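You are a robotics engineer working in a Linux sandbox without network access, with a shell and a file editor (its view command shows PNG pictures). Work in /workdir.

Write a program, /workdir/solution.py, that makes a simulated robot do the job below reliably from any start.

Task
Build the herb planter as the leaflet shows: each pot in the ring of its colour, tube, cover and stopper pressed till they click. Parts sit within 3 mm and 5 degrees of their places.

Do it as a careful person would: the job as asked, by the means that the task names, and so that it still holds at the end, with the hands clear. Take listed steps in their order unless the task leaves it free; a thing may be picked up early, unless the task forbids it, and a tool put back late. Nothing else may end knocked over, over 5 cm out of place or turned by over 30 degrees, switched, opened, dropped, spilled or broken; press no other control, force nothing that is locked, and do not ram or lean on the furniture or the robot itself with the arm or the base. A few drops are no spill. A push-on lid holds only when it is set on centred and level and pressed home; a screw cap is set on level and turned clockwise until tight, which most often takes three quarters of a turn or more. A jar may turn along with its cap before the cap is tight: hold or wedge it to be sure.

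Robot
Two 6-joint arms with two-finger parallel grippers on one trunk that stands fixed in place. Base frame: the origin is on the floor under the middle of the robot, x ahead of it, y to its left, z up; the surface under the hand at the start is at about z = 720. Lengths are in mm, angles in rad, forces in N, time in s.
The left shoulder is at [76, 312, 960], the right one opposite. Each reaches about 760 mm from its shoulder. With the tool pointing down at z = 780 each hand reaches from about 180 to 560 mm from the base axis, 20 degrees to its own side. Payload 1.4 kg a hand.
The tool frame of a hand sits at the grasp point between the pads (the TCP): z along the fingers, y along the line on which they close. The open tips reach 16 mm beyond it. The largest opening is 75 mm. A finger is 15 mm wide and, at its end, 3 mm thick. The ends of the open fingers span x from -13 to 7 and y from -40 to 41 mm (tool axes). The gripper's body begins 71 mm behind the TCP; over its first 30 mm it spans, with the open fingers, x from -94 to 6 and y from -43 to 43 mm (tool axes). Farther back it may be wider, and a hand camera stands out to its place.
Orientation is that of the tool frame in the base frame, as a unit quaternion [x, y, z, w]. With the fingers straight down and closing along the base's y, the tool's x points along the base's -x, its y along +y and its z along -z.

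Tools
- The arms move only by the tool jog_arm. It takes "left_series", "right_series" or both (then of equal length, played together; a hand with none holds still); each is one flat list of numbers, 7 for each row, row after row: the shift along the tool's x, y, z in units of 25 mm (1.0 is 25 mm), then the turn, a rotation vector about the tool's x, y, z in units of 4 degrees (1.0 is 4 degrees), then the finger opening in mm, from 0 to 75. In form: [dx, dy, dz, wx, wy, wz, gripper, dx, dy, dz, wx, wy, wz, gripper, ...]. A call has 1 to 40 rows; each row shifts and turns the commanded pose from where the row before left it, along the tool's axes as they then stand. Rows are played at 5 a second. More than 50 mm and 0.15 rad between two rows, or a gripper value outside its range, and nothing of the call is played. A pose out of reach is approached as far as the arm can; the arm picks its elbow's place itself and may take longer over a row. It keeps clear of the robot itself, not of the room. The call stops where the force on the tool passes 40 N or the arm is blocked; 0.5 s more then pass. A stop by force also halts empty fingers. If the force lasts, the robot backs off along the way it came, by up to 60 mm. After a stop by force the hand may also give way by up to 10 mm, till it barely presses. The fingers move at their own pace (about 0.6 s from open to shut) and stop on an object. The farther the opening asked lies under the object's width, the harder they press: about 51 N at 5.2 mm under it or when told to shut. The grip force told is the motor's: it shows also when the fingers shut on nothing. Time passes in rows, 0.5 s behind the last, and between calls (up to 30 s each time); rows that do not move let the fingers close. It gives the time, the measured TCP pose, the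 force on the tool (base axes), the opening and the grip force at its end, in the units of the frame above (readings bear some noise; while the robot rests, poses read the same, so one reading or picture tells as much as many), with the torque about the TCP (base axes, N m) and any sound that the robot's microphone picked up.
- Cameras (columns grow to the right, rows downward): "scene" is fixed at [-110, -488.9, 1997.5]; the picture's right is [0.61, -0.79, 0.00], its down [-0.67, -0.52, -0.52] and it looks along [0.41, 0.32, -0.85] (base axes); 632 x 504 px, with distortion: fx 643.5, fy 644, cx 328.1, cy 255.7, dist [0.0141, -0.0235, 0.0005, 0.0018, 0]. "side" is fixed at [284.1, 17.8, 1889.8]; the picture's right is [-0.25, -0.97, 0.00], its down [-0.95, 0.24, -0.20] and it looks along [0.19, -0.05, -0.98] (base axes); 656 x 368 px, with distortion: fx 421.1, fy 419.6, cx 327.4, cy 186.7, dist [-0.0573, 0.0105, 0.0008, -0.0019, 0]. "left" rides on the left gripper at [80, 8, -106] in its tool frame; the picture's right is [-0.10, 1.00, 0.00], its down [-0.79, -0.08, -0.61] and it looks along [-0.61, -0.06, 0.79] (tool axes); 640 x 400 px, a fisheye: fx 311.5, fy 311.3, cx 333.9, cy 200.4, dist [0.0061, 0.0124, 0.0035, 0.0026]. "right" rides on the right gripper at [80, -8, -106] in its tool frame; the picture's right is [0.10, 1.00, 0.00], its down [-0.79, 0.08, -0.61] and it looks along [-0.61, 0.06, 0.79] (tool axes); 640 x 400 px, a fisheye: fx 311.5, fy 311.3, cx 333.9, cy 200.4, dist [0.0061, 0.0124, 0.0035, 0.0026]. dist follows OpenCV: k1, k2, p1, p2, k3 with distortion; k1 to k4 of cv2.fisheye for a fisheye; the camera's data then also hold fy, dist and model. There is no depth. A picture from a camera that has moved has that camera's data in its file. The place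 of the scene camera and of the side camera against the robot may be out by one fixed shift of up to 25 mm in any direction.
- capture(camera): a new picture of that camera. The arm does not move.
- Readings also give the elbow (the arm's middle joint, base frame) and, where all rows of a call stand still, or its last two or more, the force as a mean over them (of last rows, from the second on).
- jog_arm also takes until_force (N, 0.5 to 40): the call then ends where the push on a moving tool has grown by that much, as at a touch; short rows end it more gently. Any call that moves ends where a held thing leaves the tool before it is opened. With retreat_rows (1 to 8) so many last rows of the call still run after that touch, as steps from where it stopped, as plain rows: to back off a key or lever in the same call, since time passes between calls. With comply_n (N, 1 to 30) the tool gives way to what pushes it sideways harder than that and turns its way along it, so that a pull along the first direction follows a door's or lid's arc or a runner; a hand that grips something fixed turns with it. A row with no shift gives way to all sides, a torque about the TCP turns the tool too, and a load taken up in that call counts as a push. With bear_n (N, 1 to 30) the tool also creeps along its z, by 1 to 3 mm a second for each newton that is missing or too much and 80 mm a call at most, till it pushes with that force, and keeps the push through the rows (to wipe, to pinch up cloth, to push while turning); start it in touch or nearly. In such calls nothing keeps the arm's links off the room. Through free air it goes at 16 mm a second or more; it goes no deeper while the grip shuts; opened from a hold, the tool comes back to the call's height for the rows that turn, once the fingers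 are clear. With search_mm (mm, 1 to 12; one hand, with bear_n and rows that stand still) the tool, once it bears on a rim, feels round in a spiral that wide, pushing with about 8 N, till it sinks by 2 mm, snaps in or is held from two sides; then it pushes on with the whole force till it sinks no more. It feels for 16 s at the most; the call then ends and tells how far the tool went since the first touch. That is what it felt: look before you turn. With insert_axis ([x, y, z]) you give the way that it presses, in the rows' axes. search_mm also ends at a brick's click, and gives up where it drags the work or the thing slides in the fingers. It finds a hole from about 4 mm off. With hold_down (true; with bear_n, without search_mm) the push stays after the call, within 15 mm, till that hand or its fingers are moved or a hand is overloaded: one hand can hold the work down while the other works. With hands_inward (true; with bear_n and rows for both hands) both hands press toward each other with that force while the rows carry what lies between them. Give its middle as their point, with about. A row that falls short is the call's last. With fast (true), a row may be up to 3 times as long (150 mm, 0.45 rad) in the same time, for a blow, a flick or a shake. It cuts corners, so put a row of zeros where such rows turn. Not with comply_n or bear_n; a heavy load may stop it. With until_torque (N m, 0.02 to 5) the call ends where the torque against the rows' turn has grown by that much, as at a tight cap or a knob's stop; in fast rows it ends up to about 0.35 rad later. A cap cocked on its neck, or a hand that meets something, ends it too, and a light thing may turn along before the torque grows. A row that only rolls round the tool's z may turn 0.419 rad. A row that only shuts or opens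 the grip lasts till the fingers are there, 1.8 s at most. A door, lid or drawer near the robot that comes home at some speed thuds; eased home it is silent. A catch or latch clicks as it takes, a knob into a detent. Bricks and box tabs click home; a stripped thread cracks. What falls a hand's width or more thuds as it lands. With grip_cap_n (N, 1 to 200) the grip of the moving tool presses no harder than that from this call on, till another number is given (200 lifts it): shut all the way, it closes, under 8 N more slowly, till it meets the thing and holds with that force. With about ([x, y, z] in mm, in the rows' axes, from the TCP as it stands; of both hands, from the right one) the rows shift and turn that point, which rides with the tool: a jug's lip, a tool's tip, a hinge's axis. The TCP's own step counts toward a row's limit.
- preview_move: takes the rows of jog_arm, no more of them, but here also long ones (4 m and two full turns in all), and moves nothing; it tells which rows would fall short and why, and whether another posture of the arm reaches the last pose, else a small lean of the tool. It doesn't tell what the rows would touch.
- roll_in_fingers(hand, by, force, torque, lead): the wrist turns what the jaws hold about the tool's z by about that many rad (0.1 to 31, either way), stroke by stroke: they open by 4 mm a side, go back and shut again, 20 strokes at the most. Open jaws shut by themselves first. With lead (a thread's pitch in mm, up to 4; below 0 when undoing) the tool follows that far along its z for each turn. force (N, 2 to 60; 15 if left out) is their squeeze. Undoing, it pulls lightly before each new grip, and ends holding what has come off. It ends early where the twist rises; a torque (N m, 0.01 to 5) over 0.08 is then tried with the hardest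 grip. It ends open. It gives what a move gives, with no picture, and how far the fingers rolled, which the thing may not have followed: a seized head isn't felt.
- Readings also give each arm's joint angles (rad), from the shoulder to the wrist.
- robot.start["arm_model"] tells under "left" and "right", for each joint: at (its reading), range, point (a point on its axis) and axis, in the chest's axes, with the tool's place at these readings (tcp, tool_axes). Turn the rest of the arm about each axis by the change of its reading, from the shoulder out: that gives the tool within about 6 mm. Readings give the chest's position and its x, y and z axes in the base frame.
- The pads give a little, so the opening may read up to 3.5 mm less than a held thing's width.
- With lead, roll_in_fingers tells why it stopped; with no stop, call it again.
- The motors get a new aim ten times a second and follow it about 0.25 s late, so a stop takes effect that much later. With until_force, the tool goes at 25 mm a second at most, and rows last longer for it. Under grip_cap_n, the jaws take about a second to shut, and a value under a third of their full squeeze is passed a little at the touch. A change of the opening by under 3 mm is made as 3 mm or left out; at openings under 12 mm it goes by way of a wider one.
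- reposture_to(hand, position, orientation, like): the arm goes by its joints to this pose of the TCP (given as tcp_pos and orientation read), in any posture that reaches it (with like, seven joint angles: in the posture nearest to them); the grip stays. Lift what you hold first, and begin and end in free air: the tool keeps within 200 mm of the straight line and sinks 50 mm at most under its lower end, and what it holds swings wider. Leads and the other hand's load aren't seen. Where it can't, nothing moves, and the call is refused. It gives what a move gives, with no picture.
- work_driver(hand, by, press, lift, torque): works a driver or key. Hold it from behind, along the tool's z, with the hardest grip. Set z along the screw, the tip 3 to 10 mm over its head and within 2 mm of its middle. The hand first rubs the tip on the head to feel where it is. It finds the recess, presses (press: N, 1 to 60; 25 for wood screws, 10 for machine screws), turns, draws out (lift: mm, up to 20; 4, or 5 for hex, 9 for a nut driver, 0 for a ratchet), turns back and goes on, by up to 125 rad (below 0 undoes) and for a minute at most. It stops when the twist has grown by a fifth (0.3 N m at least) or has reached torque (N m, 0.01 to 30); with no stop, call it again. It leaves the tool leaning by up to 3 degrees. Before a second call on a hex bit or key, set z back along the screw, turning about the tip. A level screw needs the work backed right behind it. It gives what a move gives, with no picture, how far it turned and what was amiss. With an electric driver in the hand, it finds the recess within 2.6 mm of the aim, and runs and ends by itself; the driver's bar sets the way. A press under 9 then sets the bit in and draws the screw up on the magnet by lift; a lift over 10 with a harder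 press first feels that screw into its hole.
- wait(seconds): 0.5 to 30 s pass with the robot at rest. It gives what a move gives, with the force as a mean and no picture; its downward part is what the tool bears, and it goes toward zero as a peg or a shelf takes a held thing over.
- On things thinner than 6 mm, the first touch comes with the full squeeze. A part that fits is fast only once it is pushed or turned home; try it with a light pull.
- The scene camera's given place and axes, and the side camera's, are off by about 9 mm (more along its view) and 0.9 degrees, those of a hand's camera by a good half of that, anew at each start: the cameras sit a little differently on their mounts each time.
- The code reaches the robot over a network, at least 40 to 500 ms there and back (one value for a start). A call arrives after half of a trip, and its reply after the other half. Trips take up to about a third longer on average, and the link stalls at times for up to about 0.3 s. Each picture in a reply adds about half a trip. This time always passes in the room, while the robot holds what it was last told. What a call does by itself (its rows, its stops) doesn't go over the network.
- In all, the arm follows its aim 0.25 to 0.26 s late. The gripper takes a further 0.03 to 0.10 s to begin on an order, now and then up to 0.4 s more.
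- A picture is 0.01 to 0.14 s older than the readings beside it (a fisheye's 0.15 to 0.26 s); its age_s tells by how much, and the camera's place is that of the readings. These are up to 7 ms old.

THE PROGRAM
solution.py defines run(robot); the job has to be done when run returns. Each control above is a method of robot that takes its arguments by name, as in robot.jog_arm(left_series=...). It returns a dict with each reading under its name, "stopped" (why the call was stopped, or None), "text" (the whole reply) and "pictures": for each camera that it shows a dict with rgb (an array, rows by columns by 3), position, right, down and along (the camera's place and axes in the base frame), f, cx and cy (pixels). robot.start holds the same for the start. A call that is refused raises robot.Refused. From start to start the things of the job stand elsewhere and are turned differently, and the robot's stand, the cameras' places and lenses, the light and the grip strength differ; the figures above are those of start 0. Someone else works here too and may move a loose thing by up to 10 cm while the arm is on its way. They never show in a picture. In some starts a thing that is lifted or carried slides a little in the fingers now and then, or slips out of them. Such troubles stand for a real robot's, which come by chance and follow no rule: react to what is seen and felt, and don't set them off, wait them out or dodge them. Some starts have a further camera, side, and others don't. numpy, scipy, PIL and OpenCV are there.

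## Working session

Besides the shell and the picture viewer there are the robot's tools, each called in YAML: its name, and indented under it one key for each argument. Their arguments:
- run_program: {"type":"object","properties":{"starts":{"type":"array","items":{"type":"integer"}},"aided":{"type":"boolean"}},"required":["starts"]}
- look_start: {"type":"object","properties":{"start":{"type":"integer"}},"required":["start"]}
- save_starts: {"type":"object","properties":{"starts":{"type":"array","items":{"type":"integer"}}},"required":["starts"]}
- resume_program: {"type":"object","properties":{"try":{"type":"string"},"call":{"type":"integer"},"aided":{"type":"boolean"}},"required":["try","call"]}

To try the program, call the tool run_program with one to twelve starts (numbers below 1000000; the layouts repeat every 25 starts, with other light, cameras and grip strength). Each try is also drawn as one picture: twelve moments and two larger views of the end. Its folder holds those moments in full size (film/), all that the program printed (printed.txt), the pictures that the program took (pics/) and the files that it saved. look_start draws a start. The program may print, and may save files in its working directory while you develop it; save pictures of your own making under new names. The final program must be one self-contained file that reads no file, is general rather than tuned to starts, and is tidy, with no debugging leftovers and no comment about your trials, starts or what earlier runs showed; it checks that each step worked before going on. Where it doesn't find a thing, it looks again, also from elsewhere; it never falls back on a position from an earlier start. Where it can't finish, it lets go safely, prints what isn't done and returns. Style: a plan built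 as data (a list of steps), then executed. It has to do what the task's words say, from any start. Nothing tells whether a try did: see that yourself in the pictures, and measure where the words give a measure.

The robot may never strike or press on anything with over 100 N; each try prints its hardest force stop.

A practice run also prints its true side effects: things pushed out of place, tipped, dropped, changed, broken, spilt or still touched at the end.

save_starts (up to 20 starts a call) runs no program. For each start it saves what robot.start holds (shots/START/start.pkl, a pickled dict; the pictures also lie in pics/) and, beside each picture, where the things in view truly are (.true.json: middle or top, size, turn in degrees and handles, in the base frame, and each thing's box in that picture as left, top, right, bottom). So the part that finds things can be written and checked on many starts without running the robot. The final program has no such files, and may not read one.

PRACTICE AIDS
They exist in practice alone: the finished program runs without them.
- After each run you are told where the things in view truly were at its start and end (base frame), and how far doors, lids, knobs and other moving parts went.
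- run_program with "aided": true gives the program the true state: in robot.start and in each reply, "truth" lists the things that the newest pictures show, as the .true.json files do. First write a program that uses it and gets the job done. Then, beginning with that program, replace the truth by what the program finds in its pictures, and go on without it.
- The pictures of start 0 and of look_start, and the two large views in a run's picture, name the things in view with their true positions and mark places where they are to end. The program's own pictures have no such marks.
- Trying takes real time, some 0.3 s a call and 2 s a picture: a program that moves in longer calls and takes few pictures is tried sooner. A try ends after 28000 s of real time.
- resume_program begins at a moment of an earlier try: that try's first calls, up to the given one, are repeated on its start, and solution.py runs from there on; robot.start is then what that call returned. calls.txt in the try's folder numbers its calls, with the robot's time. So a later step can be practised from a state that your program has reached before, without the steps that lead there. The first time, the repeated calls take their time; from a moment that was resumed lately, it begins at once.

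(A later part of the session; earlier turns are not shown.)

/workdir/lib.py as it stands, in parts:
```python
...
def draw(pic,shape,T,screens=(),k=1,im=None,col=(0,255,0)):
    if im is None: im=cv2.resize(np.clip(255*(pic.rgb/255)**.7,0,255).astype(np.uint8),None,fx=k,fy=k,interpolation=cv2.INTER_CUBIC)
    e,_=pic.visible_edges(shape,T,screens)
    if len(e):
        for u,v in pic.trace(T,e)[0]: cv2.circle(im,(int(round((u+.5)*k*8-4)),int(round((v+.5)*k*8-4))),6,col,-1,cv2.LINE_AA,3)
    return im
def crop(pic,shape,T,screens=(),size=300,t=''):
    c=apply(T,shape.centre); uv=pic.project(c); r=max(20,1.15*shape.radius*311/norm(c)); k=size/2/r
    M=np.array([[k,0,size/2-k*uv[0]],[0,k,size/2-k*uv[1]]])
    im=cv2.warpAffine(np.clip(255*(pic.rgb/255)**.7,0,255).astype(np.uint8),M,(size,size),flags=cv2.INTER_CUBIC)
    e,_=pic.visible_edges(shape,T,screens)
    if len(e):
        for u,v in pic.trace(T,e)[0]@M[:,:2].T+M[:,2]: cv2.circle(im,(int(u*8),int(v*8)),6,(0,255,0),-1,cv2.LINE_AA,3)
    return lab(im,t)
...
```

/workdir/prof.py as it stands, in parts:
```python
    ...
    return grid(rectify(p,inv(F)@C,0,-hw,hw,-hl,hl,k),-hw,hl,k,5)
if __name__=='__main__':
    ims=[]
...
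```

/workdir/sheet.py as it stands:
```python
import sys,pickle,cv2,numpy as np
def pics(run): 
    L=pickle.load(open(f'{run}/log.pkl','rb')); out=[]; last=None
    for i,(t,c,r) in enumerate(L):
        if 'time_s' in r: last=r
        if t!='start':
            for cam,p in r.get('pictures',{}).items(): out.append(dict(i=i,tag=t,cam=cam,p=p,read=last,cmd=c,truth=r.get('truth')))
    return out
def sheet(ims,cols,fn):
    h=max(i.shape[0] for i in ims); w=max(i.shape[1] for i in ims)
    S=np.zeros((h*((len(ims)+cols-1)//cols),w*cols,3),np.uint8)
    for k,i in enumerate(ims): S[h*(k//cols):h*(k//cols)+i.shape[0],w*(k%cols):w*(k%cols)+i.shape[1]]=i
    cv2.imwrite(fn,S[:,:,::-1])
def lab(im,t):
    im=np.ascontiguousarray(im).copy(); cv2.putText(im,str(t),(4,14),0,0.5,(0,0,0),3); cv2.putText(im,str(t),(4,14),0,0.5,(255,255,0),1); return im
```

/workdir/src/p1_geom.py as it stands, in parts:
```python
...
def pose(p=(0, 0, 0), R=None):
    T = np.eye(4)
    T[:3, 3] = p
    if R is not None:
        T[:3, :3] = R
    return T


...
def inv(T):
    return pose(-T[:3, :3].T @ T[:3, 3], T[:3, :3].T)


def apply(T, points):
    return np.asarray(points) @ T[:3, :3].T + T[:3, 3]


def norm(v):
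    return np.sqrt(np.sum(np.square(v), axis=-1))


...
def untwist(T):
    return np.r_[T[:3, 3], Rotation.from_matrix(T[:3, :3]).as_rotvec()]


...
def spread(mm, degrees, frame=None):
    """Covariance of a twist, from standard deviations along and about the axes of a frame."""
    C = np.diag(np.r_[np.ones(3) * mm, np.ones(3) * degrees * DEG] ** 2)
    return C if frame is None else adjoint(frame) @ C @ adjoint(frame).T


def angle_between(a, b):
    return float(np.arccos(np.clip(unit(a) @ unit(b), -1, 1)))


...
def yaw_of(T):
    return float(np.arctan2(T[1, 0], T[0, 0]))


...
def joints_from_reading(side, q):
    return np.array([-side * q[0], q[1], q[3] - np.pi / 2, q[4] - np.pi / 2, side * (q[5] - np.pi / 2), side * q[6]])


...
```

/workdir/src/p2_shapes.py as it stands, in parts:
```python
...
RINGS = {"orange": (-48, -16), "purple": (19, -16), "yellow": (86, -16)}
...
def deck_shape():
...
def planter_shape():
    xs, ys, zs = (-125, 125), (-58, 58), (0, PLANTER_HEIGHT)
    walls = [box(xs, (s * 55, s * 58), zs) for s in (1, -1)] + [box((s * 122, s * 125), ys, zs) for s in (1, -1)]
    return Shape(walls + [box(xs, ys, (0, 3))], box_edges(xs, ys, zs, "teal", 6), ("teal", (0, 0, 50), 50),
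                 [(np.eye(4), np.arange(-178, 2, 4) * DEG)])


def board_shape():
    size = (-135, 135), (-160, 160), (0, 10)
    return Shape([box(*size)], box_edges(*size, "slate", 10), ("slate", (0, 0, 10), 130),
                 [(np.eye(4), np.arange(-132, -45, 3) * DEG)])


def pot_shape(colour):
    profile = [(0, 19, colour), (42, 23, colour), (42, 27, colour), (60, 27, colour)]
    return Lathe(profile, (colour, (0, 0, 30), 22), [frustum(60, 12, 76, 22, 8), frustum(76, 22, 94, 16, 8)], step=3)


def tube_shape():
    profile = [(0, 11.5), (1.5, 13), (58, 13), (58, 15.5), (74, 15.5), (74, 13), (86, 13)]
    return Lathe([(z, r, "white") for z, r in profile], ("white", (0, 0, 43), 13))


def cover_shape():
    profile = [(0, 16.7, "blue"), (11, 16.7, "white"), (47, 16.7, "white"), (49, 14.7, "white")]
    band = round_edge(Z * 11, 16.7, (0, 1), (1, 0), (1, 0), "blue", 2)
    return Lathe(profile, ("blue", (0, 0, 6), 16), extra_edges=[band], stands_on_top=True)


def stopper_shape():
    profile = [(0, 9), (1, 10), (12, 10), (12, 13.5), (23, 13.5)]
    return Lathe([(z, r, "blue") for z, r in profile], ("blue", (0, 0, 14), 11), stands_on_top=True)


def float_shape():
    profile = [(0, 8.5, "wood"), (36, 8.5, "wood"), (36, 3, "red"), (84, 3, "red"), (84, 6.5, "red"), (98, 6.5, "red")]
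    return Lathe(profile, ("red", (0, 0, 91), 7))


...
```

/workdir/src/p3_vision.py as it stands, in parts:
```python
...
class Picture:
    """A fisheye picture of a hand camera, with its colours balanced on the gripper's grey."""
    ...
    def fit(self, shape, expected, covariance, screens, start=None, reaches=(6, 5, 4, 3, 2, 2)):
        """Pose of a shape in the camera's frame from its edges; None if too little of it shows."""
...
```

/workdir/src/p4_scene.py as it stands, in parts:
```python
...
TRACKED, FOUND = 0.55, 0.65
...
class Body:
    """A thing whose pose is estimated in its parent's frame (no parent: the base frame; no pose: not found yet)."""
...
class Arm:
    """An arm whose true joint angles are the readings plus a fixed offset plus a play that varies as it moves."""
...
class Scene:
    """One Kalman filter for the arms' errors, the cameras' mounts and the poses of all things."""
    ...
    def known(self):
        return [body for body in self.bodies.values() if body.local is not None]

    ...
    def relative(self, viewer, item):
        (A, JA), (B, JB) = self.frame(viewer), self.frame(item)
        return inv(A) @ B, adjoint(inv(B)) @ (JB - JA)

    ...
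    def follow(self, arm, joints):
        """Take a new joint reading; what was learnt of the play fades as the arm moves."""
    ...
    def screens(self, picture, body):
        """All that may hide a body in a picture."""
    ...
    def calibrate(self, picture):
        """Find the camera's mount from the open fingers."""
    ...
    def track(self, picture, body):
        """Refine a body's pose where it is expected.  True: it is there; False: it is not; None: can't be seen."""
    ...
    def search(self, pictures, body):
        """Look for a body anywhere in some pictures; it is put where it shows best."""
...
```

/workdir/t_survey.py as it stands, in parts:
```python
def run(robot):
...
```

run_program:
  starts: [0,2,5,6,11,13,14,17,20,21,22,23]
  aided: true

```text
start 0: the program ran to its end; ended at 25 s after 24 calls; force stops 0; side effects: none; picture: runs/011_start0/film.png
truly, at the start (base frame, mm): teal planter middle [594.0, -75.0, 755.0], turned -95.0 degrees; planter deck middle [403.0, -327.0, 751.0], turned -91.0 degrees; basil pot middle [580.0, 196.0, 778.0], turned 60.0 degrees; purple basil pot middle [450.0, 159.0, 777.0], turned -12.0 degrees; oregano pot middle [486.0, 312.0, 776.0], turned -16.0 degrees; level float middle [591.0, -370.0, 779.0], turned -90.0 degrees; gauge tube middle [498.0, -276.0, 745.0], turned -33.0 degrees; gauge cover middle [543.0, -402.0, 747.0], turned 162.0 degrees; filler stopper middle [342.0, 112.0, 741.0], turned 136.0 degrees; red towel middle [549.0, 502.0, 742.0], its own corners [[506.0, 397.0, 746.0], [638.0, 437.0, 723.0], [559.0, 464.0, 780.0], [450.0, 609.0, 723.0]], 19% lying open; planter parts board middle [511.0, -359.0, 734.0], turned -90.0 degrees; herb pot board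 middle [488.0, 240.0, 725.0], turned -88.0 degrees
truly, at the end (base frame, mm): teal planter middle [594.0, -75.0, 755.0], turned -95.0 degrees; planter deck middle [403.0, -327.0, 751.0], turned -91.0 degrees; basil pot middle [580.0, 196.0, 778.0], turned 60.0 degrees; purple basil pot middle [450.0, 159.0, 777.0], turned -12.0 degrees; oregano pot middle [486.0, 312.0, 776.0], turned -16.0 degrees; level float middle [591.0, -370.0, 779.0], turned -90.0 degrees; gauge tube middle [498.0, -276.0, 745.0], turned -33.0 degrees; gauge cover middle [543.0, -402.0, 747.0], turned 162.0 degrees; filler stopper middle [342.0, 112.0, 741.0], turned 136.0 degrees; herb pot board middle [488.0, 240.0, 725.0], turned -88.0 degrees; planter parts board middle [511.0, -359.0, 734.0], turned -90.0 degrees; red towel middle [549.0, 502.0, 742.0], its own corners [[506.0, 397.0, 746.0], [638.0, 437.0, 723.0], [559.0, 464.0, 780.0], [450.0, 609.0, 723.0]], 19% lying open

start 2: the program ran to its end; ended at 26 s after 24 calls; force stops 0; side effects: none; picture: runs/011_start2/film.png
truly, at the start (base frame, mm): teal planter middle [544.0, -7.0, 755.0], turned -90.0 degrees; planter deck middle [372.0, -290.0, 751.0], turned -90.0 degrees; basil pot middle [536.0, 255.0, 778.0], turned 154.0 degrees; purple basil pot middle [307.0, 180.0, 777.0], turned -100.0 degrees; oregano pot middle [353.0, 371.0, 776.0], turned -174.0 degrees; level float middle [532.0, -299.0, 779.0], turned -90.0 degrees; gauge tube middle [530.0, -368.0, 745.0], turned 119.0 degrees; gauge cover middle [480.0, -250.0, 747.0], turned -107.0 degrees; filler stopper middle [619.0, 156.0, 733.0], turned -28.0 degrees; herb pot board middle [439.0, 286.0, 725.0], turned -91.0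 degrees; planter parts board middle [452.0, -290.0, 734.0], turned -90.0 degrees
truly, at the end (base frame, mm): teal planter middle [544.0, -7.0, 755.0], turned -90.0 degrees; planter deck middle [372.0, -290.0, 751.0], turned -90.0 degrees; basil pot middle [536.0, 255.0, 778.0], turned 154.0 degrees; purple basil pot middle [307.0, 180.0, 777.0], turned -100.0 degrees; oregano pot middle [353.0, 371.0, 776.0], turned -174.0 degrees; level float middle [532.0, -299.0, 779.0], turned -90.0 degrees; gauge tube middle [530.0, -368.0, 745.0], turned 119.0 degrees; gauge cover middle [480.0, -250.0, 747.0], turned -107.0 degrees; filler stopper middle [619.0, 156.0, 733.0], turned -28.0 degrees; herb pot board middle [439.0, 286.0, 725.0], turned -91.0 degrees; planter parts board middle [452.0, -290.0, 734.0], turned -90.0 degrees; red towel middle [499.0, 552.0, 742.0], its own corners [[456.0, 447.0, 746.0], [588.0, 487.0, 723.0], [509.0, 514.0, 780.0], [400.0, 659.0, 723.0]], 19% lying open

start 5: the program ran to its end; ended at 27 s after 24 calls; force stops 0; side effects: none; picture: runs/011_start5/film.png
truly, at the start (base frame, mm): teal planter middle [546.0, -6.0, 755.0], turned -84.0 degrees; planter deck middle [368.0, -274.0, 751.0], turned -93.0 degrees; basil pot middle [568.0, 169.0, 778.0], turned 94.0 degrees; purple basil pot middle [309.0, 219.0, 777.0], turned 119.0 degrees; oregano pot middle [347.0, 360.0, 776.0], turned -122.0 degrees; level float middle [516.0, -329.0, 779.0], turned -89.0 degrees; gauge tube middle [616.0, -408.0, 740.0], turned -87.0 degrees; gauge cover middle [509.0, -402.0, 747.0], turned -55.0 degrees; filler stopper middle [539.0, 369.0, 741.0], turned -150.0 degrees; herb pot board middle [455.0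, 290.0, 725.0], turned -90.0 degrees; planter parts board middle [436.0, -321.0, 734.0], turned -89.0 degrees; red towel middle [499.0, 552.0, 742.0], its own corners [[456.0, 447.0, 746.0], [588.0, 487.0, 723.0], [509.0, 514.0, 780.0], [400.0, 659.0, 723.0]], 19% lying open
truly, at the end (base frame, mm): teal planter middle [546.0, -6.0, 755.0], turned -84.0 degrees; planter deck middle [368.0, -274.0, 751.0], turned -93.0 degrees; basil pot middle [568.0, 169.0, 778.0], turned 94.0 degrees; purple basil pot middle [309.0, 219.0, 777.0], turned 119.0 degrees; oregano pot middle [347.0, 360.0, 776.0], turned -122.0 degrees; level float middle [516.0, -329.0, 779.0], turned -89.0 degrees; gauge tube middle [616.0, -408.0, 740.0], turned -87.0 degrees; gauge cover middle [509.0, -402.0, 747.0], turned -55.0 degrees; filler stopper middle [539.0, 369.0, 741.0], turned -150.0 degrees; planter parts board middle [436.0, -321.0, 734.0], turned -89.0 degrees; herb pot board middle [455.0, 290.0, 725.0], turned -90.0 degrees; red towel middle [499.0, 552.0, 742.0], its own corners [[456.0, 447.0, 746.0], [588.0, 487.0, 723.0], [509.0, 514.0, 780.0], [400.0, 659.0, 723.0]], 19% lying open

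start 6: the program ran to its end; ended at 25 s after 24 calls; force stops 0; side effects: none; picture: runs/011_start6/film.png
truly, at the start (base frame, mm): teal planter middle [519.0, -196.0, 755.0], turned -92.0 degrees; planter deck middle [365.0, -496.0, 751.0], turned -96.0 degrees; basil pot middle [310.0, 119.0, 778.0], turned 42.0 degrees; purple basil pot middle [558.0, 240.0, 777.0], turned 117.0 degrees; oregano pot middle [483.0, 37.0, 776.0], turned -73.0 degrees; level float middle [524.0, -522.0, 779.0], turned -96.0 degrees; gauge tube middle [578.0, -546.0, 745.0], turned 130.0 degrees; gauge cover middle [574.0, -426.0, 747.0], turned -85.0 degrees; filler stopper middle [416.0, 23.0, 741.0], turned -87.0 degrees; herb pot board middle [448.0, 143.0, 725.0], turned -89.0 degrees; planter parts board middle [445.0, -504.0, 734.0], turned -96.0 degrees; red towel middle [499.0, 402.0, 742.0], its own corners [[456.0, 297.0, 746.0], [588.0, 337.0, 723.0], [509.0, 364.0, 780.0], [400.0, 510.0, 723.0]], 19% lying open
truly, at the end (base frame, mm): teal planter middle [519.0, -196.0, 755.0], turned -92.0 degrees; planter deck middle [365.0, -496.0, 751.0], turned -96.0 degrees; basil pot middle [310.0, 119.0, 778.0], turned 42.0 degrees; purple basil pot middle [558.0, 240.0, 777.0], turned 117.0 degrees; oregano pot middle [483.0, 37.0, 776.0], turned -73.0 degrees; level float middle [524.0, -522.0, 779.0], turned -96.0 degrees; gauge tube middle [578.0, -546.0, 745.0], turned 130.0 degrees; gauge cover middle [574.0, -426.0, 747.0], turned -85.0 degrees; filler stopper middle [416.0, 23.0, 741.0], turned -87.0 degrees; red towel middle [499.0, 402.0, 742.0], its own corners [[456.0, 297.0, 746.0], [588.0, 337.0, 723.0], [509.0, 364.0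, 780.0], [400.0, 510.0, 723.0]], 19% lying open; planter parts board middle [445.0, -504.0, 734.0], turned -96.0 degrees; herb pot board middle [448.0, 143.0, 725.0], turned -89.0 degrees

start 11: the program ran to its end; ended at 25 s after 24 calls; force stops 0; side effects: none; picture: runs/011_start11/film.png
truly, at the start (base frame, mm): teal planter middle [515.0, -12.0, 755.0], turned -89.0 degrees; planter deck middle [351.0, -325.0, 751.0], turned -80.0 degrees; basil pot middle [687.0, 237.0, 747.0], turned 80.0 degrees; purple basil pot middle [547.0, 213.0, 777.0], turned 85.0 degrees; oregano pot middle [391.0, 108.0, 746.0], turned -166.0 degrees; level float middle [524.0, -320.0, 779.0], turned -85.0 degrees; gauge tube middle [535.0, -368.0, 745.0], turned -46.0 degrees; gauge cover middle [590.0, -379.0, 747.0], turned 144.0 degrees; filler stopper middle [531.0, 329.0, 741.0], turned -93.0 degrees; herb pot board middle [455.0, 290.0, 725.0], turned -90.0 degrees; planter parts board middle [444.0, -318.0, 734.0], turned -85.0 degrees; red towel middle [499.0, 552.0, 742.0], its own corners [[456.0, 447.0, 746.0], [588.0, 487.0, 723.0], [509.0, 514.0, 780.0], [400.0, 659.0, 723.0]], 19% lying open
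truly, at the end (base frame, mm): teal planter middle [515.0, -12.0, 755.0], turned -89.0 degrees; planter deck middle [351.0, -325.0, 751.0], turned -80.0 degrees; basil pot middle [687.0, 237.0, 747.0], turned 80.0 degrees; purple basil pot middle [547.0, 213.0, 777.0], turned 85.0 degrees; oregano pot middle [391.0, 108.0, 746.0], turned -166.0 degrees; level float middle [524.0, -320.0, 779.0], turned -85.0 degrees; gauge tube middle [535.0, -368.0, 745.0], turned -46.0 degrees; gauge cover middle [590.0, -379.0, 747.0], turned 144.0 degrees; filler stopper middle [531.0, 329.0, 741.0], turned -93.0 degrees; planter parts board middle [444.0, -318.0, 734.0], turned -85.0 degrees; herb pot board middle [455.0, 290.0, 725.0], turned -90.0 degrees; red towel middle [499.0, 552.0, 742.0], its own corners [[456.0, 447.0, 746.0], [588.0, 487.0, 723.0], [509.0, 514.0, 780.0], [400.0, 659.0, 723.0]], 19% lying open

start 13: the program ran to its end; ended at 30 s after 24 calls; force stops 0; side effects: none; picture: runs/011_start13/film.png
truly, at the start (base frame, mm): teal planter middle [515.0, 0.0, 755.0], turned -90.0 degrees; planter deck middle [270.0, -291.0, 751.0], turned 76.0 degrees; basil pot middle [415.0, 156.0, 778.0], turned 180.0 degrees; purple basil pot middle [650.0, 233.0, 746.0], turned -80.0 degrees; oregano pot middle [307.0, 220.0, 776.0], turned 180.0 degrees; level float middle [468.0, -311.0, 779.0], turned -96.0 degrees; gauge tube middle [513.0, -183.0, 744.0], turned 62.0 degrees; gauge cover middle [484.0, -363.0, 747.0], turned -164.0 degrees; filler stopper middle [338.0, 319.0, 741.0], turned 51.0 degrees; herb pot board middle [413.0, 281.0, 725.0], turned -88.0 degrees; planter parts board middle [390.0, -292.0, 734.0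], turned -96.0 degrees; red towel middle [449.0, 552.0, 742.0], its own corners [[406.0, 447.0, 746.0], [538.0, 487.0, 723.0], [459.0, 514.0, 780.0], [350.0, 660.0, 723.0]], 19% lying open
truly, at the end (base frame, mm): teal planter middle [515.0, 0.0, 755.0], turned -90.0 degrees; planter deck middle [270.0, -291.0, 751.0], turned 76.0 degrees; basil pot middle [415.0, 156.0, 778.0], turned 180.0 degrees; purple basil pot middle [650.0, 233.0, 746.0], turned -80.0 degrees; oregano pot middle [307.0, 220.0, 776.0], turned 180.0 degrees; level float middle [468.0, -311.0, 779.0], turned -96.0 degrees; gauge tube middle [513.0, -183.0, 744.0], turned 62.0 degrees; gauge cover middle [484.0, -363.0, 747.0], turned -164.0 degrees; filler stopper middle [338.0, 319.0, 741.0], turned 51.0 degrees; planter parts board middle [390.0, -292.0, 734.0], turned -96.0 degrees; herb pot board middle [413.0, 281.0, 725.0], turned -88.0 degrees; red towel middle [449.0, 552.0, 742.0], its own corners [[406.0, 447.0, 746.0], [538.0, 487.0, 723.0], [459.0, 514.0, 780.0], [350.0, 660.0, 723.0]], 19% lying open

start 14: the program ran to its end; ended at 25 s after 24 calls; force stops 0; side effects: none; picture: runs/011_start14/film.png
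truly, at the start (base frame, mm): teal planter middle [515.0, -50.0, 755.0], turned -90.0 degrees; planter deck middle [263.0, -396.0, 750.0], turned 94.0 degrees; basil pot middle [470.0, 201.0, 778.0], turned 169.0 degrees; purple basil pot middle [331.0, 312.0, 777.0], turned 61.0 degrees; oregano pot middle [623.0, 328.0, 746.0], turned -98.0 degrees; level float middle [469.0, -343.0, 779.0], turned -86.0 degrees; gauge tube middle [508.0, -292.0, 745.0], turned 164.0 degrees; gauge cover middle [283.0, -231.0, 747.0], turned -38.0 degrees; filler stopper middle [344.0, 166.0, 741.0], turned 141.0 degrees; herb pot board middle [405.0, 240.0, 725.0], turned -90.0 degrees; planter parts board middle [388.0, -339.0, 734.0], turned -86.0 degrees; red towel middle [449.0, 502.0, 742.0], its own corners [[406.0, 397.0, 746.0], [538.0, 437.0, 723.0], [459.0, 464.0, 780.0], [350.0, 610.0, 723.0]], 19% lying open
truly, at the end (base frame, mm): teal planter middle [515.0, -50.0, 755.0], turned -90.0 degrees; planter deck middle [263.0, -396.0, 750.0], turned 94.0 degrees; basil pot middle [470.0, 201.0, 778.0], turned 169.0 degrees; purple basil pot middle [331.0, 312.0, 777.0], turned 61.0 degrees; oregano pot middle [623.0, 328.0, 746.0], turned -98.0 degrees; level float middle [469.0, -343.0, 779.0], turned -86.0 degrees; gauge tube middle [508.0, -292.0, 745.0], turned 164.0 degrees; gauge cover middle [283.0, -231.0, 747.0], turned -38.0 degrees; filler stopper middle [344.0, 166.0, 741.0], turned 141.0 degrees; planter parts board middle [388.0, -339.0, 734.0], turned -86.0 degrees; herb pot board middle [405.0, 240.0, 725.0], turned -90.0 degrees; red towel middle [449.0, 502.0, 742.0], its own corners [[406.0, 397.0, 746.0], [538.0, 437.0, 723.0], [459.0, 464.0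, 780.0], [350.0, 610.0, 723.0]], 19% lying open

start 17: the program ran to its end; ended at 26 s after 24 calls; force stops 0; side effects: none; picture: runs/011_start17/film.png
truly, at the start (base frame, mm): teal planter middle [600.0, -52.0, 755.0], turned -88.0 degrees; planter deck middle [362.0, -249.0, 749.0], turned 92.0 degrees; basil pot middle [498.0, 133.0, 778.0], turned 86.0 degrees; purple basil pot middle [410.0, 130.0, 777.0], turned 127.0 degrees; oregano pot middle [604.0, 300.0, 776.0], turned 108.0 degrees; level float middle [571.0, -346.0, 779.0], turned -85.0 degrees; gauge tube middle [509.0, -273.0, 745.0], turned -4.0 degrees; gauge cover middle [508.0, -381.0, 747.0], turned -5.0 degrees; filler stopper middle [457.0, 265.0, 741.0], turned -123.0 degrees; herb pot board middle [505.0, 240.0, 725.0], turned -90.0 degrees; planter parts board middle [491.0, -343.0, 734.0], turned -85.0 degrees; red towel middle [549.0, 502.0, 742.0], its own corners [[506.0, 397.0, 746.0], [638.0, 437.0, 723.0], [559.0, 464.0, 780.0], [450.0, 609.0, 723.0]], 19% lying open
truly, at the end (base frame, mm): teal planter middle [600.0, -52.0, 755.0], turned -88.0 degrees; planter deck middle [362.0, -249.0, 749.0], turned 92.0 degrees; basil pot middle [498.0, 133.0, 778.0], turned 86.0 degrees; purple basil pot middle [410.0, 130.0, 777.0], turned 127.0 degrees; oregano pot middle [604.0, 300.0, 776.0], turned 108.0 degrees; level float middle [571.0, -346.0, 779.0], turned -85.0 degrees; gauge tube middle [509.0, -273.0, 745.0], turned -4.0 degrees; gauge cover middle [508.0, -381.0, 747.0], turned -5.0 degrees; filler stopper middle [457.0, 265.0, 741.0], turned -123.0 degrees; planter parts board middle [491.0, -343.0, 734.0], turned -85.0 degrees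; herb pot board middle [505.0, 240.0, 725.0], turned -90.0 degrees; red towel middle [549.0, 502.0, 742.0], its own corners [[506.0, 397.0, 746.0], [638.0, 437.0, 723.0], [559.0, 464.0, 780.0], [450.0, 609.0, 723.0]], 19% lying open

start 20: the program ran to its end; ended at 36 s after 24 calls; force stops 0; side effects: none; picture: runs/011_start20/film.png
truly, at the start (base frame, mm): teal planter middle [549.0, -16.0, 755.0], turned -89.0 degrees; planter deck middle [385.0, -200.0, 751.0], turned -98.0 degrees; basil pot middle [418.0, 74.0, 746.0], turned -165.0 degrees; purple basil pot middle [357.0, 247.0, 777.0], turned 118.0 degrees; oregano pot middle [581.0, 179.0, 776.0], turned 69.0 degrees; level float middle [517.0, -331.0, 779.0], turned -93.0 degrees; gauge tube middle [407.0, -367.0, 745.0], turned 56.0 degrees; gauge cover middle [573.0, -281.0, 747.0], turned 124.0 degrees; filler stopper middle [331.0, 382.0, 741.0], turned 3.0 degrees; herb pot board middle [435.0, 290.0, 725.0], turned -89.0 degrees; planter parts board middle [437.0, -317.0, 734.0], turned -93.0 degrees; red towel middle [499.0, 552.0, 742.0], its own corners [[456.0, 447.0, 746.0], [588.0, 487.0, 723.0], [509.0, 514.0, 780.0], [400.0, 660.0, 723.0]], 19% lying open
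truly, at the end (base frame, mm): teal planter middle [549.0, -16.0, 755.0], turned -89.0 degrees; planter deck middle [385.0, -200.0, 751.0], turned -98.0 degrees; basil pot middle [418.0, 74.0, 746.0], turned -165.0 degrees; purple basil pot middle [357.0, 247.0, 777.0], turned 118.0 degrees; oregano pot middle [581.0, 179.0, 776.0], turned 69.0 degrees; level float middle [517.0, -331.0, 779.0], turned -93.0 degrees; gauge tube middle [407.0, -367.0, 745.0], turned 56.0 degrees; gauge cover middle [573.0, -281.0, 747.0], turned 124.0 degrees; filler stopper middle [331.0, 382.0, 741.0], turned 3.0 degrees; planter parts board middle [437.0, -317.0, 734.0], turned -93.0 degrees; herb pot board middle [435.0, 290.0, 725.0], turned -89.0 degrees; red towel middle [499.0, 552.0, 742.0], its own corners [[456.0, 447.0, 746.0], [588.0, 487.0, 723.0], [509.0, 514.0, 780.0], [400.0, 660.0, 723.0]], 19% lying open

start 21: the program ran to its end; ended at 30 s after 24 calls; force stops 0; side effects: none; picture: runs/011_start21/film.png
truly, at the start (base frame, mm): teal planter middle [591.0, 34.0, 755.0], turned -8.0 degrees; planter deck middle [469.0, -378.0, 751.0], turned -94.0 degrees; basil pot middle [506.0, 262.0, 778.0], turned 139.0 degrees; purple basil pot middle [548.0, 176.0, 777.0], turned 77.0 degrees; oregano pot middle [391.0, 153.0, 776.0], turned -43.0 degrees; level float middle [628.0, -399.0, 779.0], turned -94.0 degrees; gauge tube middle [671.0, -372.0, 745.0], turned -10.0 degrees; gauge cover middle [564.0, -343.0, 747.0], turned 45.0 degrees; filler stopper middle [415.0, 348.0, 741.0], turned 67.0 degrees; planter parts board middle [549.0, -383.0, 734.0], turned -94.0 degrees
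truly, at the end (base frame, mm): teal planter middle [591.0, 34.0, 755.0], turned -8.0 degrees; planter deck middle [469.0, -378.0, 751.0], turned -94.0 degrees; basil pot middle [506.0, 262.0, 778.0], turned 139.0 degrees; purple basil pot middle [548.0, 176.0, 777.0], turned 77.0 degrees; oregano pot middle [391.0, 153.0, 776.0], turned -43.0 degrees; level float middle [628.0, -399.0, 779.0], turned -94.0 degrees; gauge tube middle [671.0, -372.0, 745.0], turned -10.0 degrees; gauge cover middle [564.0, -343.0, 747.0], turned 45.0 degrees; filler stopper middle [415.0, 348.0, 741.0], turned 67.0 degrees; herb pot board middle [525.0, 281.0, 725.0], turned -88.0 degrees; planter parts board middle [549.0, -383.0, 734.0], turned -94.0 degrees

start 22: the program ran to its end; ended at 36 s after 24 calls; force stops 0; side effects: none; picture: runs/011_start22/film.png
truly, at the start (base frame, mm): teal planter middle [562.0, -2.0, 755.0], turned -89.0 degrees; planter deck middle [380.0, -307.0, 751.0], turned -89.0 degrees; basil pot middle [507.0, 253.0, 778.0], turned -180.0 degrees; purple basil pot middle [430.0, 175.0, 777.0], turned -171.0 degrees; oregano pot middle [384.0, 280.0, 776.0], turned 88.0 degrees; level float middle [540.0, -315.0, 779.0], turned -89.0 degrees; gauge tube middle [570.0, -178.0, 745.0], turned 112.0 degrees; gauge cover middle [476.0, -184.0, 747.0], turned -4.0 degrees; filler stopper middle [571.0, 300.0, 741.0], turned -180.0 degrees; planter parts board middle [460.0, -306.0, 734.0], turned -89.0 degrees; herb pot board middle [455.0, 290.0, 725.0], turned -90.0 degrees; red towel middle [499.0, 552.0, 742.0], its own corners [[456.0, 447.0, 746.0], [587.0, 487.0, 723.0], [509.0, 514.0, 780.0], [400.0, 660.0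, 723.0]], 19% lying open
truly, at the end (base frame, mm): teal planter middle [562.0, -2.0, 755.0], turned -89.0 degrees; planter deck middle [380.0, -307.0, 751.0], turned -89.0 degrees; basil pot middle [507.0, 253.0, 778.0], turned -180.0 degrees; purple basil pot middle [430.0, 175.0, 777.0], turned -171.0 degrees; oregano pot middle [384.0, 280.0, 776.0], turned 88.0 degrees; level float middle [540.0, -315.0, 779.0], turned -89.0 degrees; gauge tube middle [570.0, -178.0, 745.0], turned 112.0 degrees; gauge cover middle [476.0, -184.0, 747.0], turned -4.0 degrees; filler stopper middle [571.0, 300.0, 741.0], turned -180.0 degrees; herb pot board middle [455.0, 290.0, 725.0], turned -90.0 degrees; planter parts board middle [460.0, -306.0, 734.0], turned -89.0 degrees; red towel middle [499.0, 552.0, 742.0], its own corners [[456.0, 447.0, 746.0], [587.0, 487.0, 723.0], [509.0, 514.0, 780.0], [400.0, 660.0, 723.0]], 19% lying open

start 23: the program ran to its end; ended at 26 s after 24 calls; force stops 0; side effects: none; picture: runs/011_start23/film.png
truly, at the start (base frame, mm): teal planter middle [540.0, -3.0, 755.0], turned -97.0 degrees; planter deck middle [381.0, -222.0, 751.0], turned -179.0 degrees; basil pot middle [367.0, 343.0, 778.0], turned 102.0 degrees; purple basil pot middle [561.0, 381.0, 777.0], turned -64.0 degrees; oregano pot middle [661.0, 322.0, 747.0], turned 89.0 degrees; level float middle [521.0, -311.0, 779.0], turned -91.0 degrees; gauge tube middle [456.0, -363.0, 745.0], turned 85.0 degrees; gauge cover middle [566.0, -250.0, 747.0], turned -5.0 degrees; filler stopper middle [494.0, 222.0, 741.0], turned -152.0 degrees; herb pot board middle [451.0, 283.0, 725.0], turned -89.0 degrees; planter parts board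 middle [441.0, -300.0, 734.0], turned -91.0 degrees; red towel middle [499.0, 552.0, 742.0], its own corners [[456.0, 447.0, 746.0], [588.0, 487.0, 723.0], [509.0, 514.0, 780.0], [400.0, 659.0, 723.0]], 19% lying open
truly, at the end (base frame, mm): teal planter middle [540.0, -3.0, 755.0], turned -97.0 degrees; planter deck middle [381.0, -222.0, 751.0], turned -179.0 degrees; basil pot middle [367.0, 343.0, 778.0], turned 102.0 degrees; purple basil pot middle [561.0, 381.0, 777.0], turned -64.0 degrees; oregano pot middle [661.0, 322.0, 747.0], turned 89.0 degrees; level float middle [521.0, -311.0, 779.0], turned -91.0 degrees; gauge tube middle [456.0, -363.0, 745.0], turned 85.0 degrees; gauge cover middle [566.0, -250.0, 747.0], turned -5.0 degrees; filler stopper middle [494.0, 222.0, 741.0], turned -152.0 degrees; planter parts board middle [441.0, -300.0, 734.0], turned -91.0 degrees; herb pot board middle [451.0, 283.0, 725.0], turned -89.0 degrees; red towel middle [499.0, 552.0, 742.0], its own corners [[456.0, 447.0, 746.0], [588.0, 487.0, 723.0], [509.0, 514.0, 780.0], [400.0, 659.0, 723.0]], 19% lying open
```

```bash
cd /workdir && cat >> lib.py <<'E'
def calls(run):
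    out=[]
    with open(f'/workdir/runs/{run}/calls.pkl','rb') as f:
        while True:
            try: out.append(pickle.load(f))
            except Exception: return out
TRUE={'planter':'teal planter','deck':'planter deck','orange pot':'basil pot','purple pot':'purple basil pot','yellow pot':'oregano pot','float':'level float','tube':'gauge tube','cover':'gauge cover','stopper':'filler stopper','pot board':'herb pot board','parts board':'planter parts board'}
def truth0(s):
    T={}
    for f in glob.glob(f'/workdir/shots/{s%25}/pics/*.true.json'):
        for t in json.load(open(f))['things']: T[t['name']]=t
    return T
def bodies0():
    return [Body('pot board',board_shape(),((330,640),(50,450))),Body('parts board',board_shape(),((330,640),(-600,-150))),Body('planter',planter_shape()),Body('deck',deck_shape()),*[Body(c+' pot',pot_shape(c)) for c in RINGS],Body('float',float_shape()),Body('cover',cover_shape()),Body('tube',tube_shape()),Body('stopper',stopper_shape())]
def replay(run):
    arms=[Arm('left'),Arm('right')]; sc=Scene(arms,bodies0()); P=[]
    for k,a,r in calls(run):
        if 'time_s' in r:
            for arm in arms: sc.follow(arm,joints_from_reading(arm.side,r[arm.name+'_joint angles'])); arm.opening=r[arm.name+'_gripper_width']
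        if k=='capture': P.append(Picture(r['pictures'][a['camera']],arms[a['camera']=='right']))
    return sc,P
E
cat > det.py <<'E'
from lib import *
import sys,time
def one(run,show=False):
    sc,P=replay(run); tr=truth0(int(run.split('start')[1])); t0=time.time(); out=run
    out+=' cal '+''.join(str(int(sc.calibrate(p))) for p in P); ims=[]
    for b in sc.bodies.values():
        t1=time.time()
        Q=[p for p in P if b.name=='planter' or (p.arm.name=='left')==(b.name in('pot board','stopper') or 'pot' in b.name)]
        ok=sc.search(Q[1:3],b) or sc.search(Q[:1]+Q[3:],b)
        b.res=''.join({True:'+',False:'x',None:'.'}[sc.track(p,b)] for p in P) if ok else 'NOT FOUND'; b.t=time.time()-t1
    for b in sc.bodies.values():
        if b.local is None: out+=f'\n  {b.name} NOT FOUND'; continue
        e=apply(b.local,b.shape.centre)-tr[TRUE[b.name]]['centre'] if TRUE[b.name] in tr else np.zeros(3)
        if show or 'x' in b.res or norm(e)>8: out+='\n  %-11s %s err %s tilt %.0f yaw %.0f  %.1fs'%(b.name,b.res,e.round(1),np.degrees(angle_between(b.local[:3,2],Z)),np.degrees(yaw_of(b.local)),b.t)
    print(out,'\n  total %.0fs'%(time.time()-t0),flush=True)
    pickle.dump(({b.name:b.local for b in sc.posed},[a.error for a in sc.arms],sc.P),open(f'runs/{run}/det.pkl','wb'))
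    if show:
        for p in P:
            sc.follow(p.arm,p.joints); im=None
            for b in sc.known(): im=draw(p,b.shape,sc.relative(p.arm.camera,b)[0],sc.screens(p,b),im=im)
            ims.append(im)
        sheet([ims[i] for i in (1,2,3,6,7,8)],2,'v/a.jpg')
if __name__=='__main__':
    for r in sys.argv[1:]: one(r,len(sys.argv)==2)
E
export OMP_NUM_THREADS=1; python det.py 011_start11
```

```text
011_start11 cal 1111111111
  pot board   .x+..+++++ err [-26.5   9.    2.2] tilt 2 yaw -86  1.2s
  parts board +++++.+xx. err [-6.4 -0.3 -8.1] tilt 2 yaw -82  1.1s
  planter     ++++++++++ err [-1.5  4.1 -2.7] tilt 5 yaw -84  1.1s
  deck        +++.+..+.. err [-12.4   1.5   6.8] tilt 1 yaw -81  0.8s
  orange pot  .......... err [-15.5  24.8   0.6] tilt 81 yaw 12  0.9s
  purple pot  .......+++ err [-16.3  16.1   2. ] tilt 2 yaw 0  0.5s
  yellow pot  ......++++ err [-19.8   4.1  20.3] tilt 77 yaw -88  0.6s
  float       ..+++..... err [-1.8 -2.8  0.5] tilt 7 yaw 0  0.4s
  cover NOT FOUND
  tube        ....+..xxx err [-118.5  471.   -11.3] tilt 89 yaw 45  9.1s
  stopper     ........+. err [-11.5  17.    0.9] tilt 62 yaw -170  0.5s 
  total 18s
```

View /workdir/v/a.jpg

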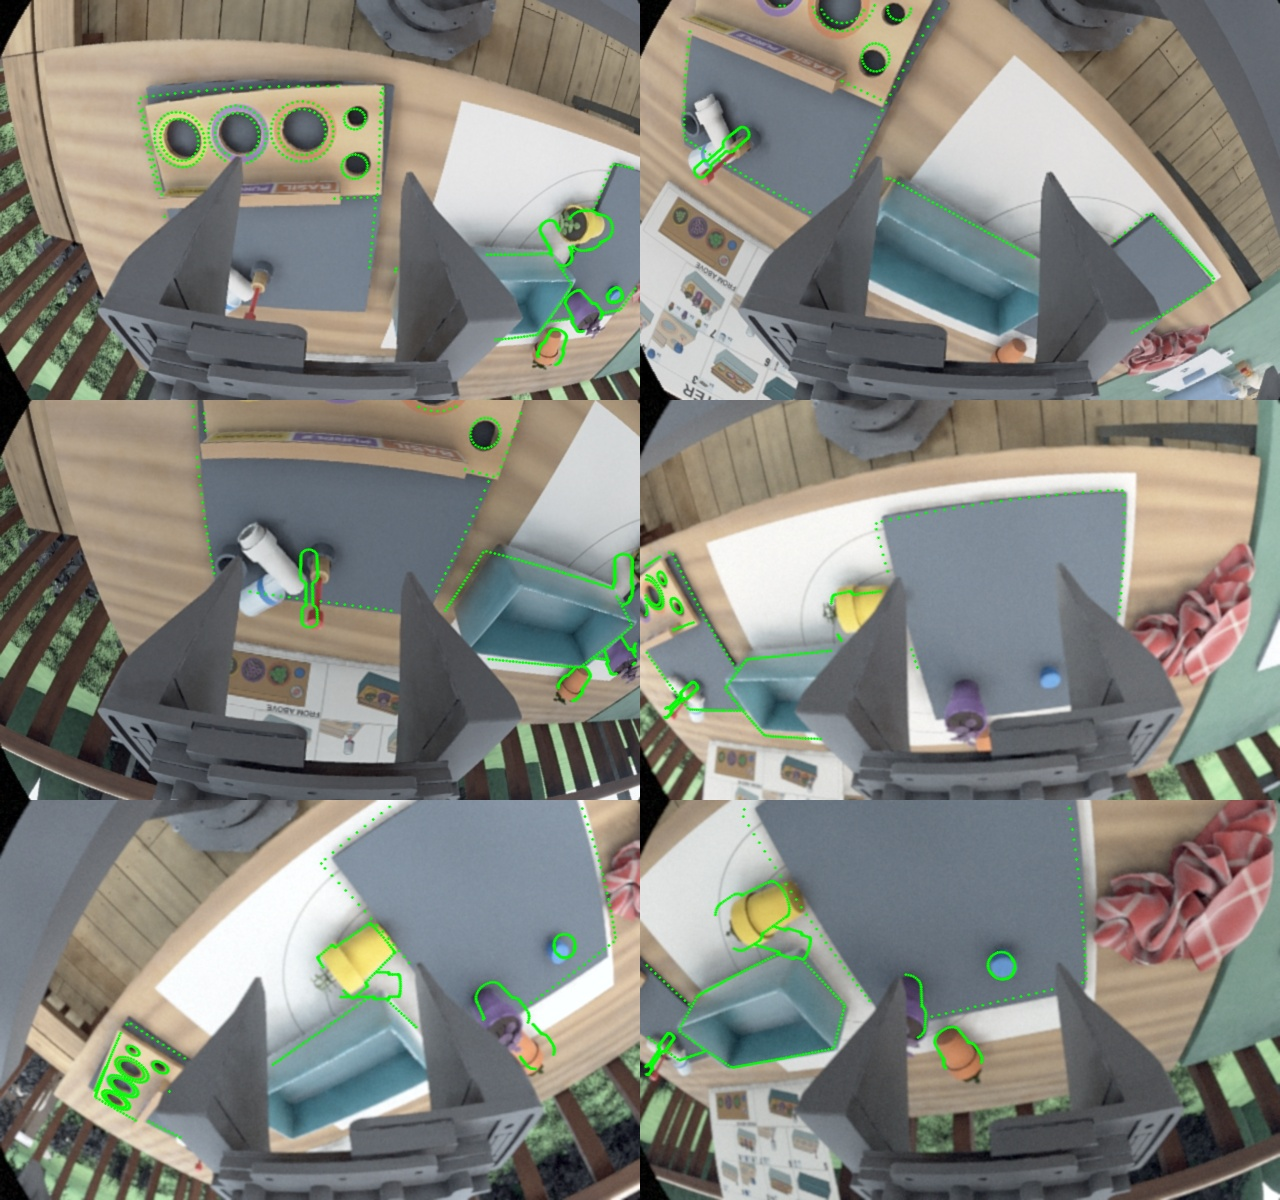

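```bash
cd /workdir && cat > d1.py <<'E'
from lib import *
import sys
sc,P=replay(sys.argv[1]); tr=truth0(int(sys.argv[1].split('start')[1]))
for p in P: sc.calibrate(p)
ab=Scene.absorb
def absorb(s,pic,item,shape,fit):
    ex,H=s.relative(pic.arm.camera,item); g=fit.information@untwist(inv(ex)@fit.pose)+fit.gradient
    so=np.linalg.inv(np.eye(6)+fit.information@spread(.15,.1,pose(shape.centre))); I,g=so@fit.information,so@g; S=H@s.P@H.T; pull=np.linalg.solve(np.eye(6)+I@S,g)
    ab(s,pic,item,shape,fit)
    t=tr[TRUE[item.name]]
    print(item.name,P.index(pic),'q %.2f seen %.2f chi %.1f'%(fit.quality,fit.seen,pull@S@pull),'err',apply(item.local,shape.centre)-t['centre'],'tilt %.1f yaw %.1f'%(np.degrees(angle_between(item.local[:3,2],Z)),np.degrees(yaw_of(item.local))-t['yaw']),np.degrees(pic.arm.error[:6]))
    ims.append(crop(pic,shape,fit.pose,s.screens(pic,item),440,item.name+str(P.index(pic))))
Scene.absorb=absorb; ims=[]
for n in sys.argv[2:]:
    b=sc[n]; sc.search(P[1:3],b)
    for p in P: sc.track(p,b)
sheet(ims[1:13],3,'v/a.jpg')
E
export OMP_NUM_THREADS=1; python d1.py 011_start11 deck planter "parts board"
```

```text
deck 1 q 0.96 seen 0.98 chi 2.2 err [-7.75  8.24 -8.48] tilt 2.6 yaw -0.4 [-0.01  1.05  0.61 -0.8  -0.01 -0.  ]
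deck 0 q 0.97 seen 0.97 chi 11.4 err [-21.78   0.84  -8.66] tilt 3.6 yaw 1.4 [-0.05  0.6   1.79  0.48 -0.8   1.03]
deck 1 q 0.96 seen 0.98 chi 4.2 err [-22.93   3.54  -8.62] tilt 3.9 yaw 1.6 [ 0.29  0.55  1.91  0.52 -0.68  1.16]
deck 2 q 1.00 seen 0.37 chi 32.1 err [-11.    -1.19  -8.02] tilt 3.6 yaw 1.2 [-0.07  0.55  1.79  0.19 -0.29  0.11]
deck 4 q 0.95 seen 0.71 chi 33.6 err [-17.05   0.61  -6.83] tilt 2.3 yaw -1.1 [-0.04  0.68  1.66  0.18 -0.27 -0.02]
deck 7 q 0.68 seen 0.98 chi 2.9 err [-17.18  -3.75  -7.16] tilt 2.1 yaw -1.8 [1.25 0.34 0.64 1.1  0.79 0.56]
planter 1 q 0.79 seen 0.51 chi 23.8 err [-15.01  11.06  -7.32] tilt 2.4 yaw -3.0 [-0.72 -0.27  1.81  0.37 -0.17  0.04]
planter 0 q 0.78 seen 0.74 chi 10.3 err [-16.17   4.08  -7.87] tilt 3.4 yaw -0.1 [-0.82 -0.21  1.67  0.53 -0.15  0.08]
planter 1 q 0.82 seen 0.49 chi 7.9 err [-12.04   4.19 -10.06] tilt 3.6 yaw -0.1 [-0.89 -0.33  1.51  0.7  -0.25 -0.03]
planter 2 q 0.81 seen 0.32 chi 25.8 err [-10.88   3.53  -9.93] tilt 6.4 yaw -1.5 [-0.86 -0.36  1.55  0.64 -0.24 -0.08]
planter 3 q 0.84 seen 0.91 chi 21.2 err [-11.98   4.34  -8.  ] tilt 2.9 yaw 0.6 [-0.9  -0.3   1.53  0.6  -0.28  0.03]
planter 4 q 0.84 seen 0.74 chi 18.5 err [-5.82 -1.25 -9.82] tilt 2.6 yaw -1.6 [-0.91 -0.43  1.59  0.57 -0.34 -0.05]
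planter 5 q 0.73 seen 0.82 chi 6.3 err [-10.88   1.28 -10.99] tilt 4.7 yaw -0.8 [ 0.88 -0.19  0.12  1.31  0.95  0.7 ]
planter 6 q 0.79 seen 0.58 chi 16.5 err [ -7.08   1.95 -10.8 ] tilt 5.7 yaw 1.8 [ 0.81 -0.19  0.15  1.33  0.94  0.71]
planter 7 q 0.81 seen 0.37 chi 61.3 err [ -7.    -6.37 -11.18] tilt 6.6 yaw -3.6 [ 1.03 -0.52  0.38  1.73  0.94  0.74]
planter 8 q 0.91 seen 0.98 chi 48.0 err [-3.9   6.86 -9.7 ] tilt 3.5 yaw 0.7 [ 1.04 -1.08  0.79  2.23  1.08  1.12]
planter 9 q 0.78 seen 0.91 chi 72.0 err [ 0.77  2.64 -9.39] tilt 5.6 yaw 4.4 [ 1.   -1.12  0.82  2.28  1.08  1.2 ]
parts board 2 q 0.84 seen 0.52 chi 18.0 err [ -3.39  -1.14 -12.9 ] tilt 1.8 yaw 1.4 [-0.15 -0.71  0.94  1.7  -0.71  0.17]
parts board 1 q 0.58 seen 0.54 chi 132.6 err [-17.78   6.34 -13.02] tilt 12.4 yaw 3.1 [-0.04 -0.63  0.81  1.68 -0.69  0.05]
parts board 2 q 0.61 seen 0.52 chi 100.9 err [-26.4   -2.03 -11.5 ] tilt 3.0 yaw 1.1 [-0.06 -0.58  0.83  1.64 -0.68  0.1 ]
parts board 3 q 0.87 seen 0.44 chi 14.5 err [-18.78  -1.71 -13.64] tilt 2.1 yaw 1.4 [-0.32 -0.7   1.03  1.5  -0.78  0.48]
parts board 4 q 0.95 seen 0.53 chi 21.6 err [-17.22  -4.93 -12.39] tilt 1.9 yaw -0.4 [-0.3  -0.67  0.99  1.51 -0.78  0.47]
parts board 6 q 0.57 seen 0.53 chi 10.6 err [-15.51  -2.8  -11.64] tilt 1.6 yaw 0.2 [ 1.22 -1.14  0.73  2.34  0.66  0.63]
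parts board 7 q 0.67 seen 0.42 chi 7.6 err [-15.74  -2.85 -11.77] tilt 1.6 yaw -0.3 [ 1.04 -1.01  0.59  2.32  0.71  0.95]
parts board 8 q 0.65 seen 0.34 chi 20.5 err [ -6.97   1.35 -11.34] tilt 1.6 yaw 1.0 [ 1.05 -1.04  0.73  2.26  0.7   0.82]
```

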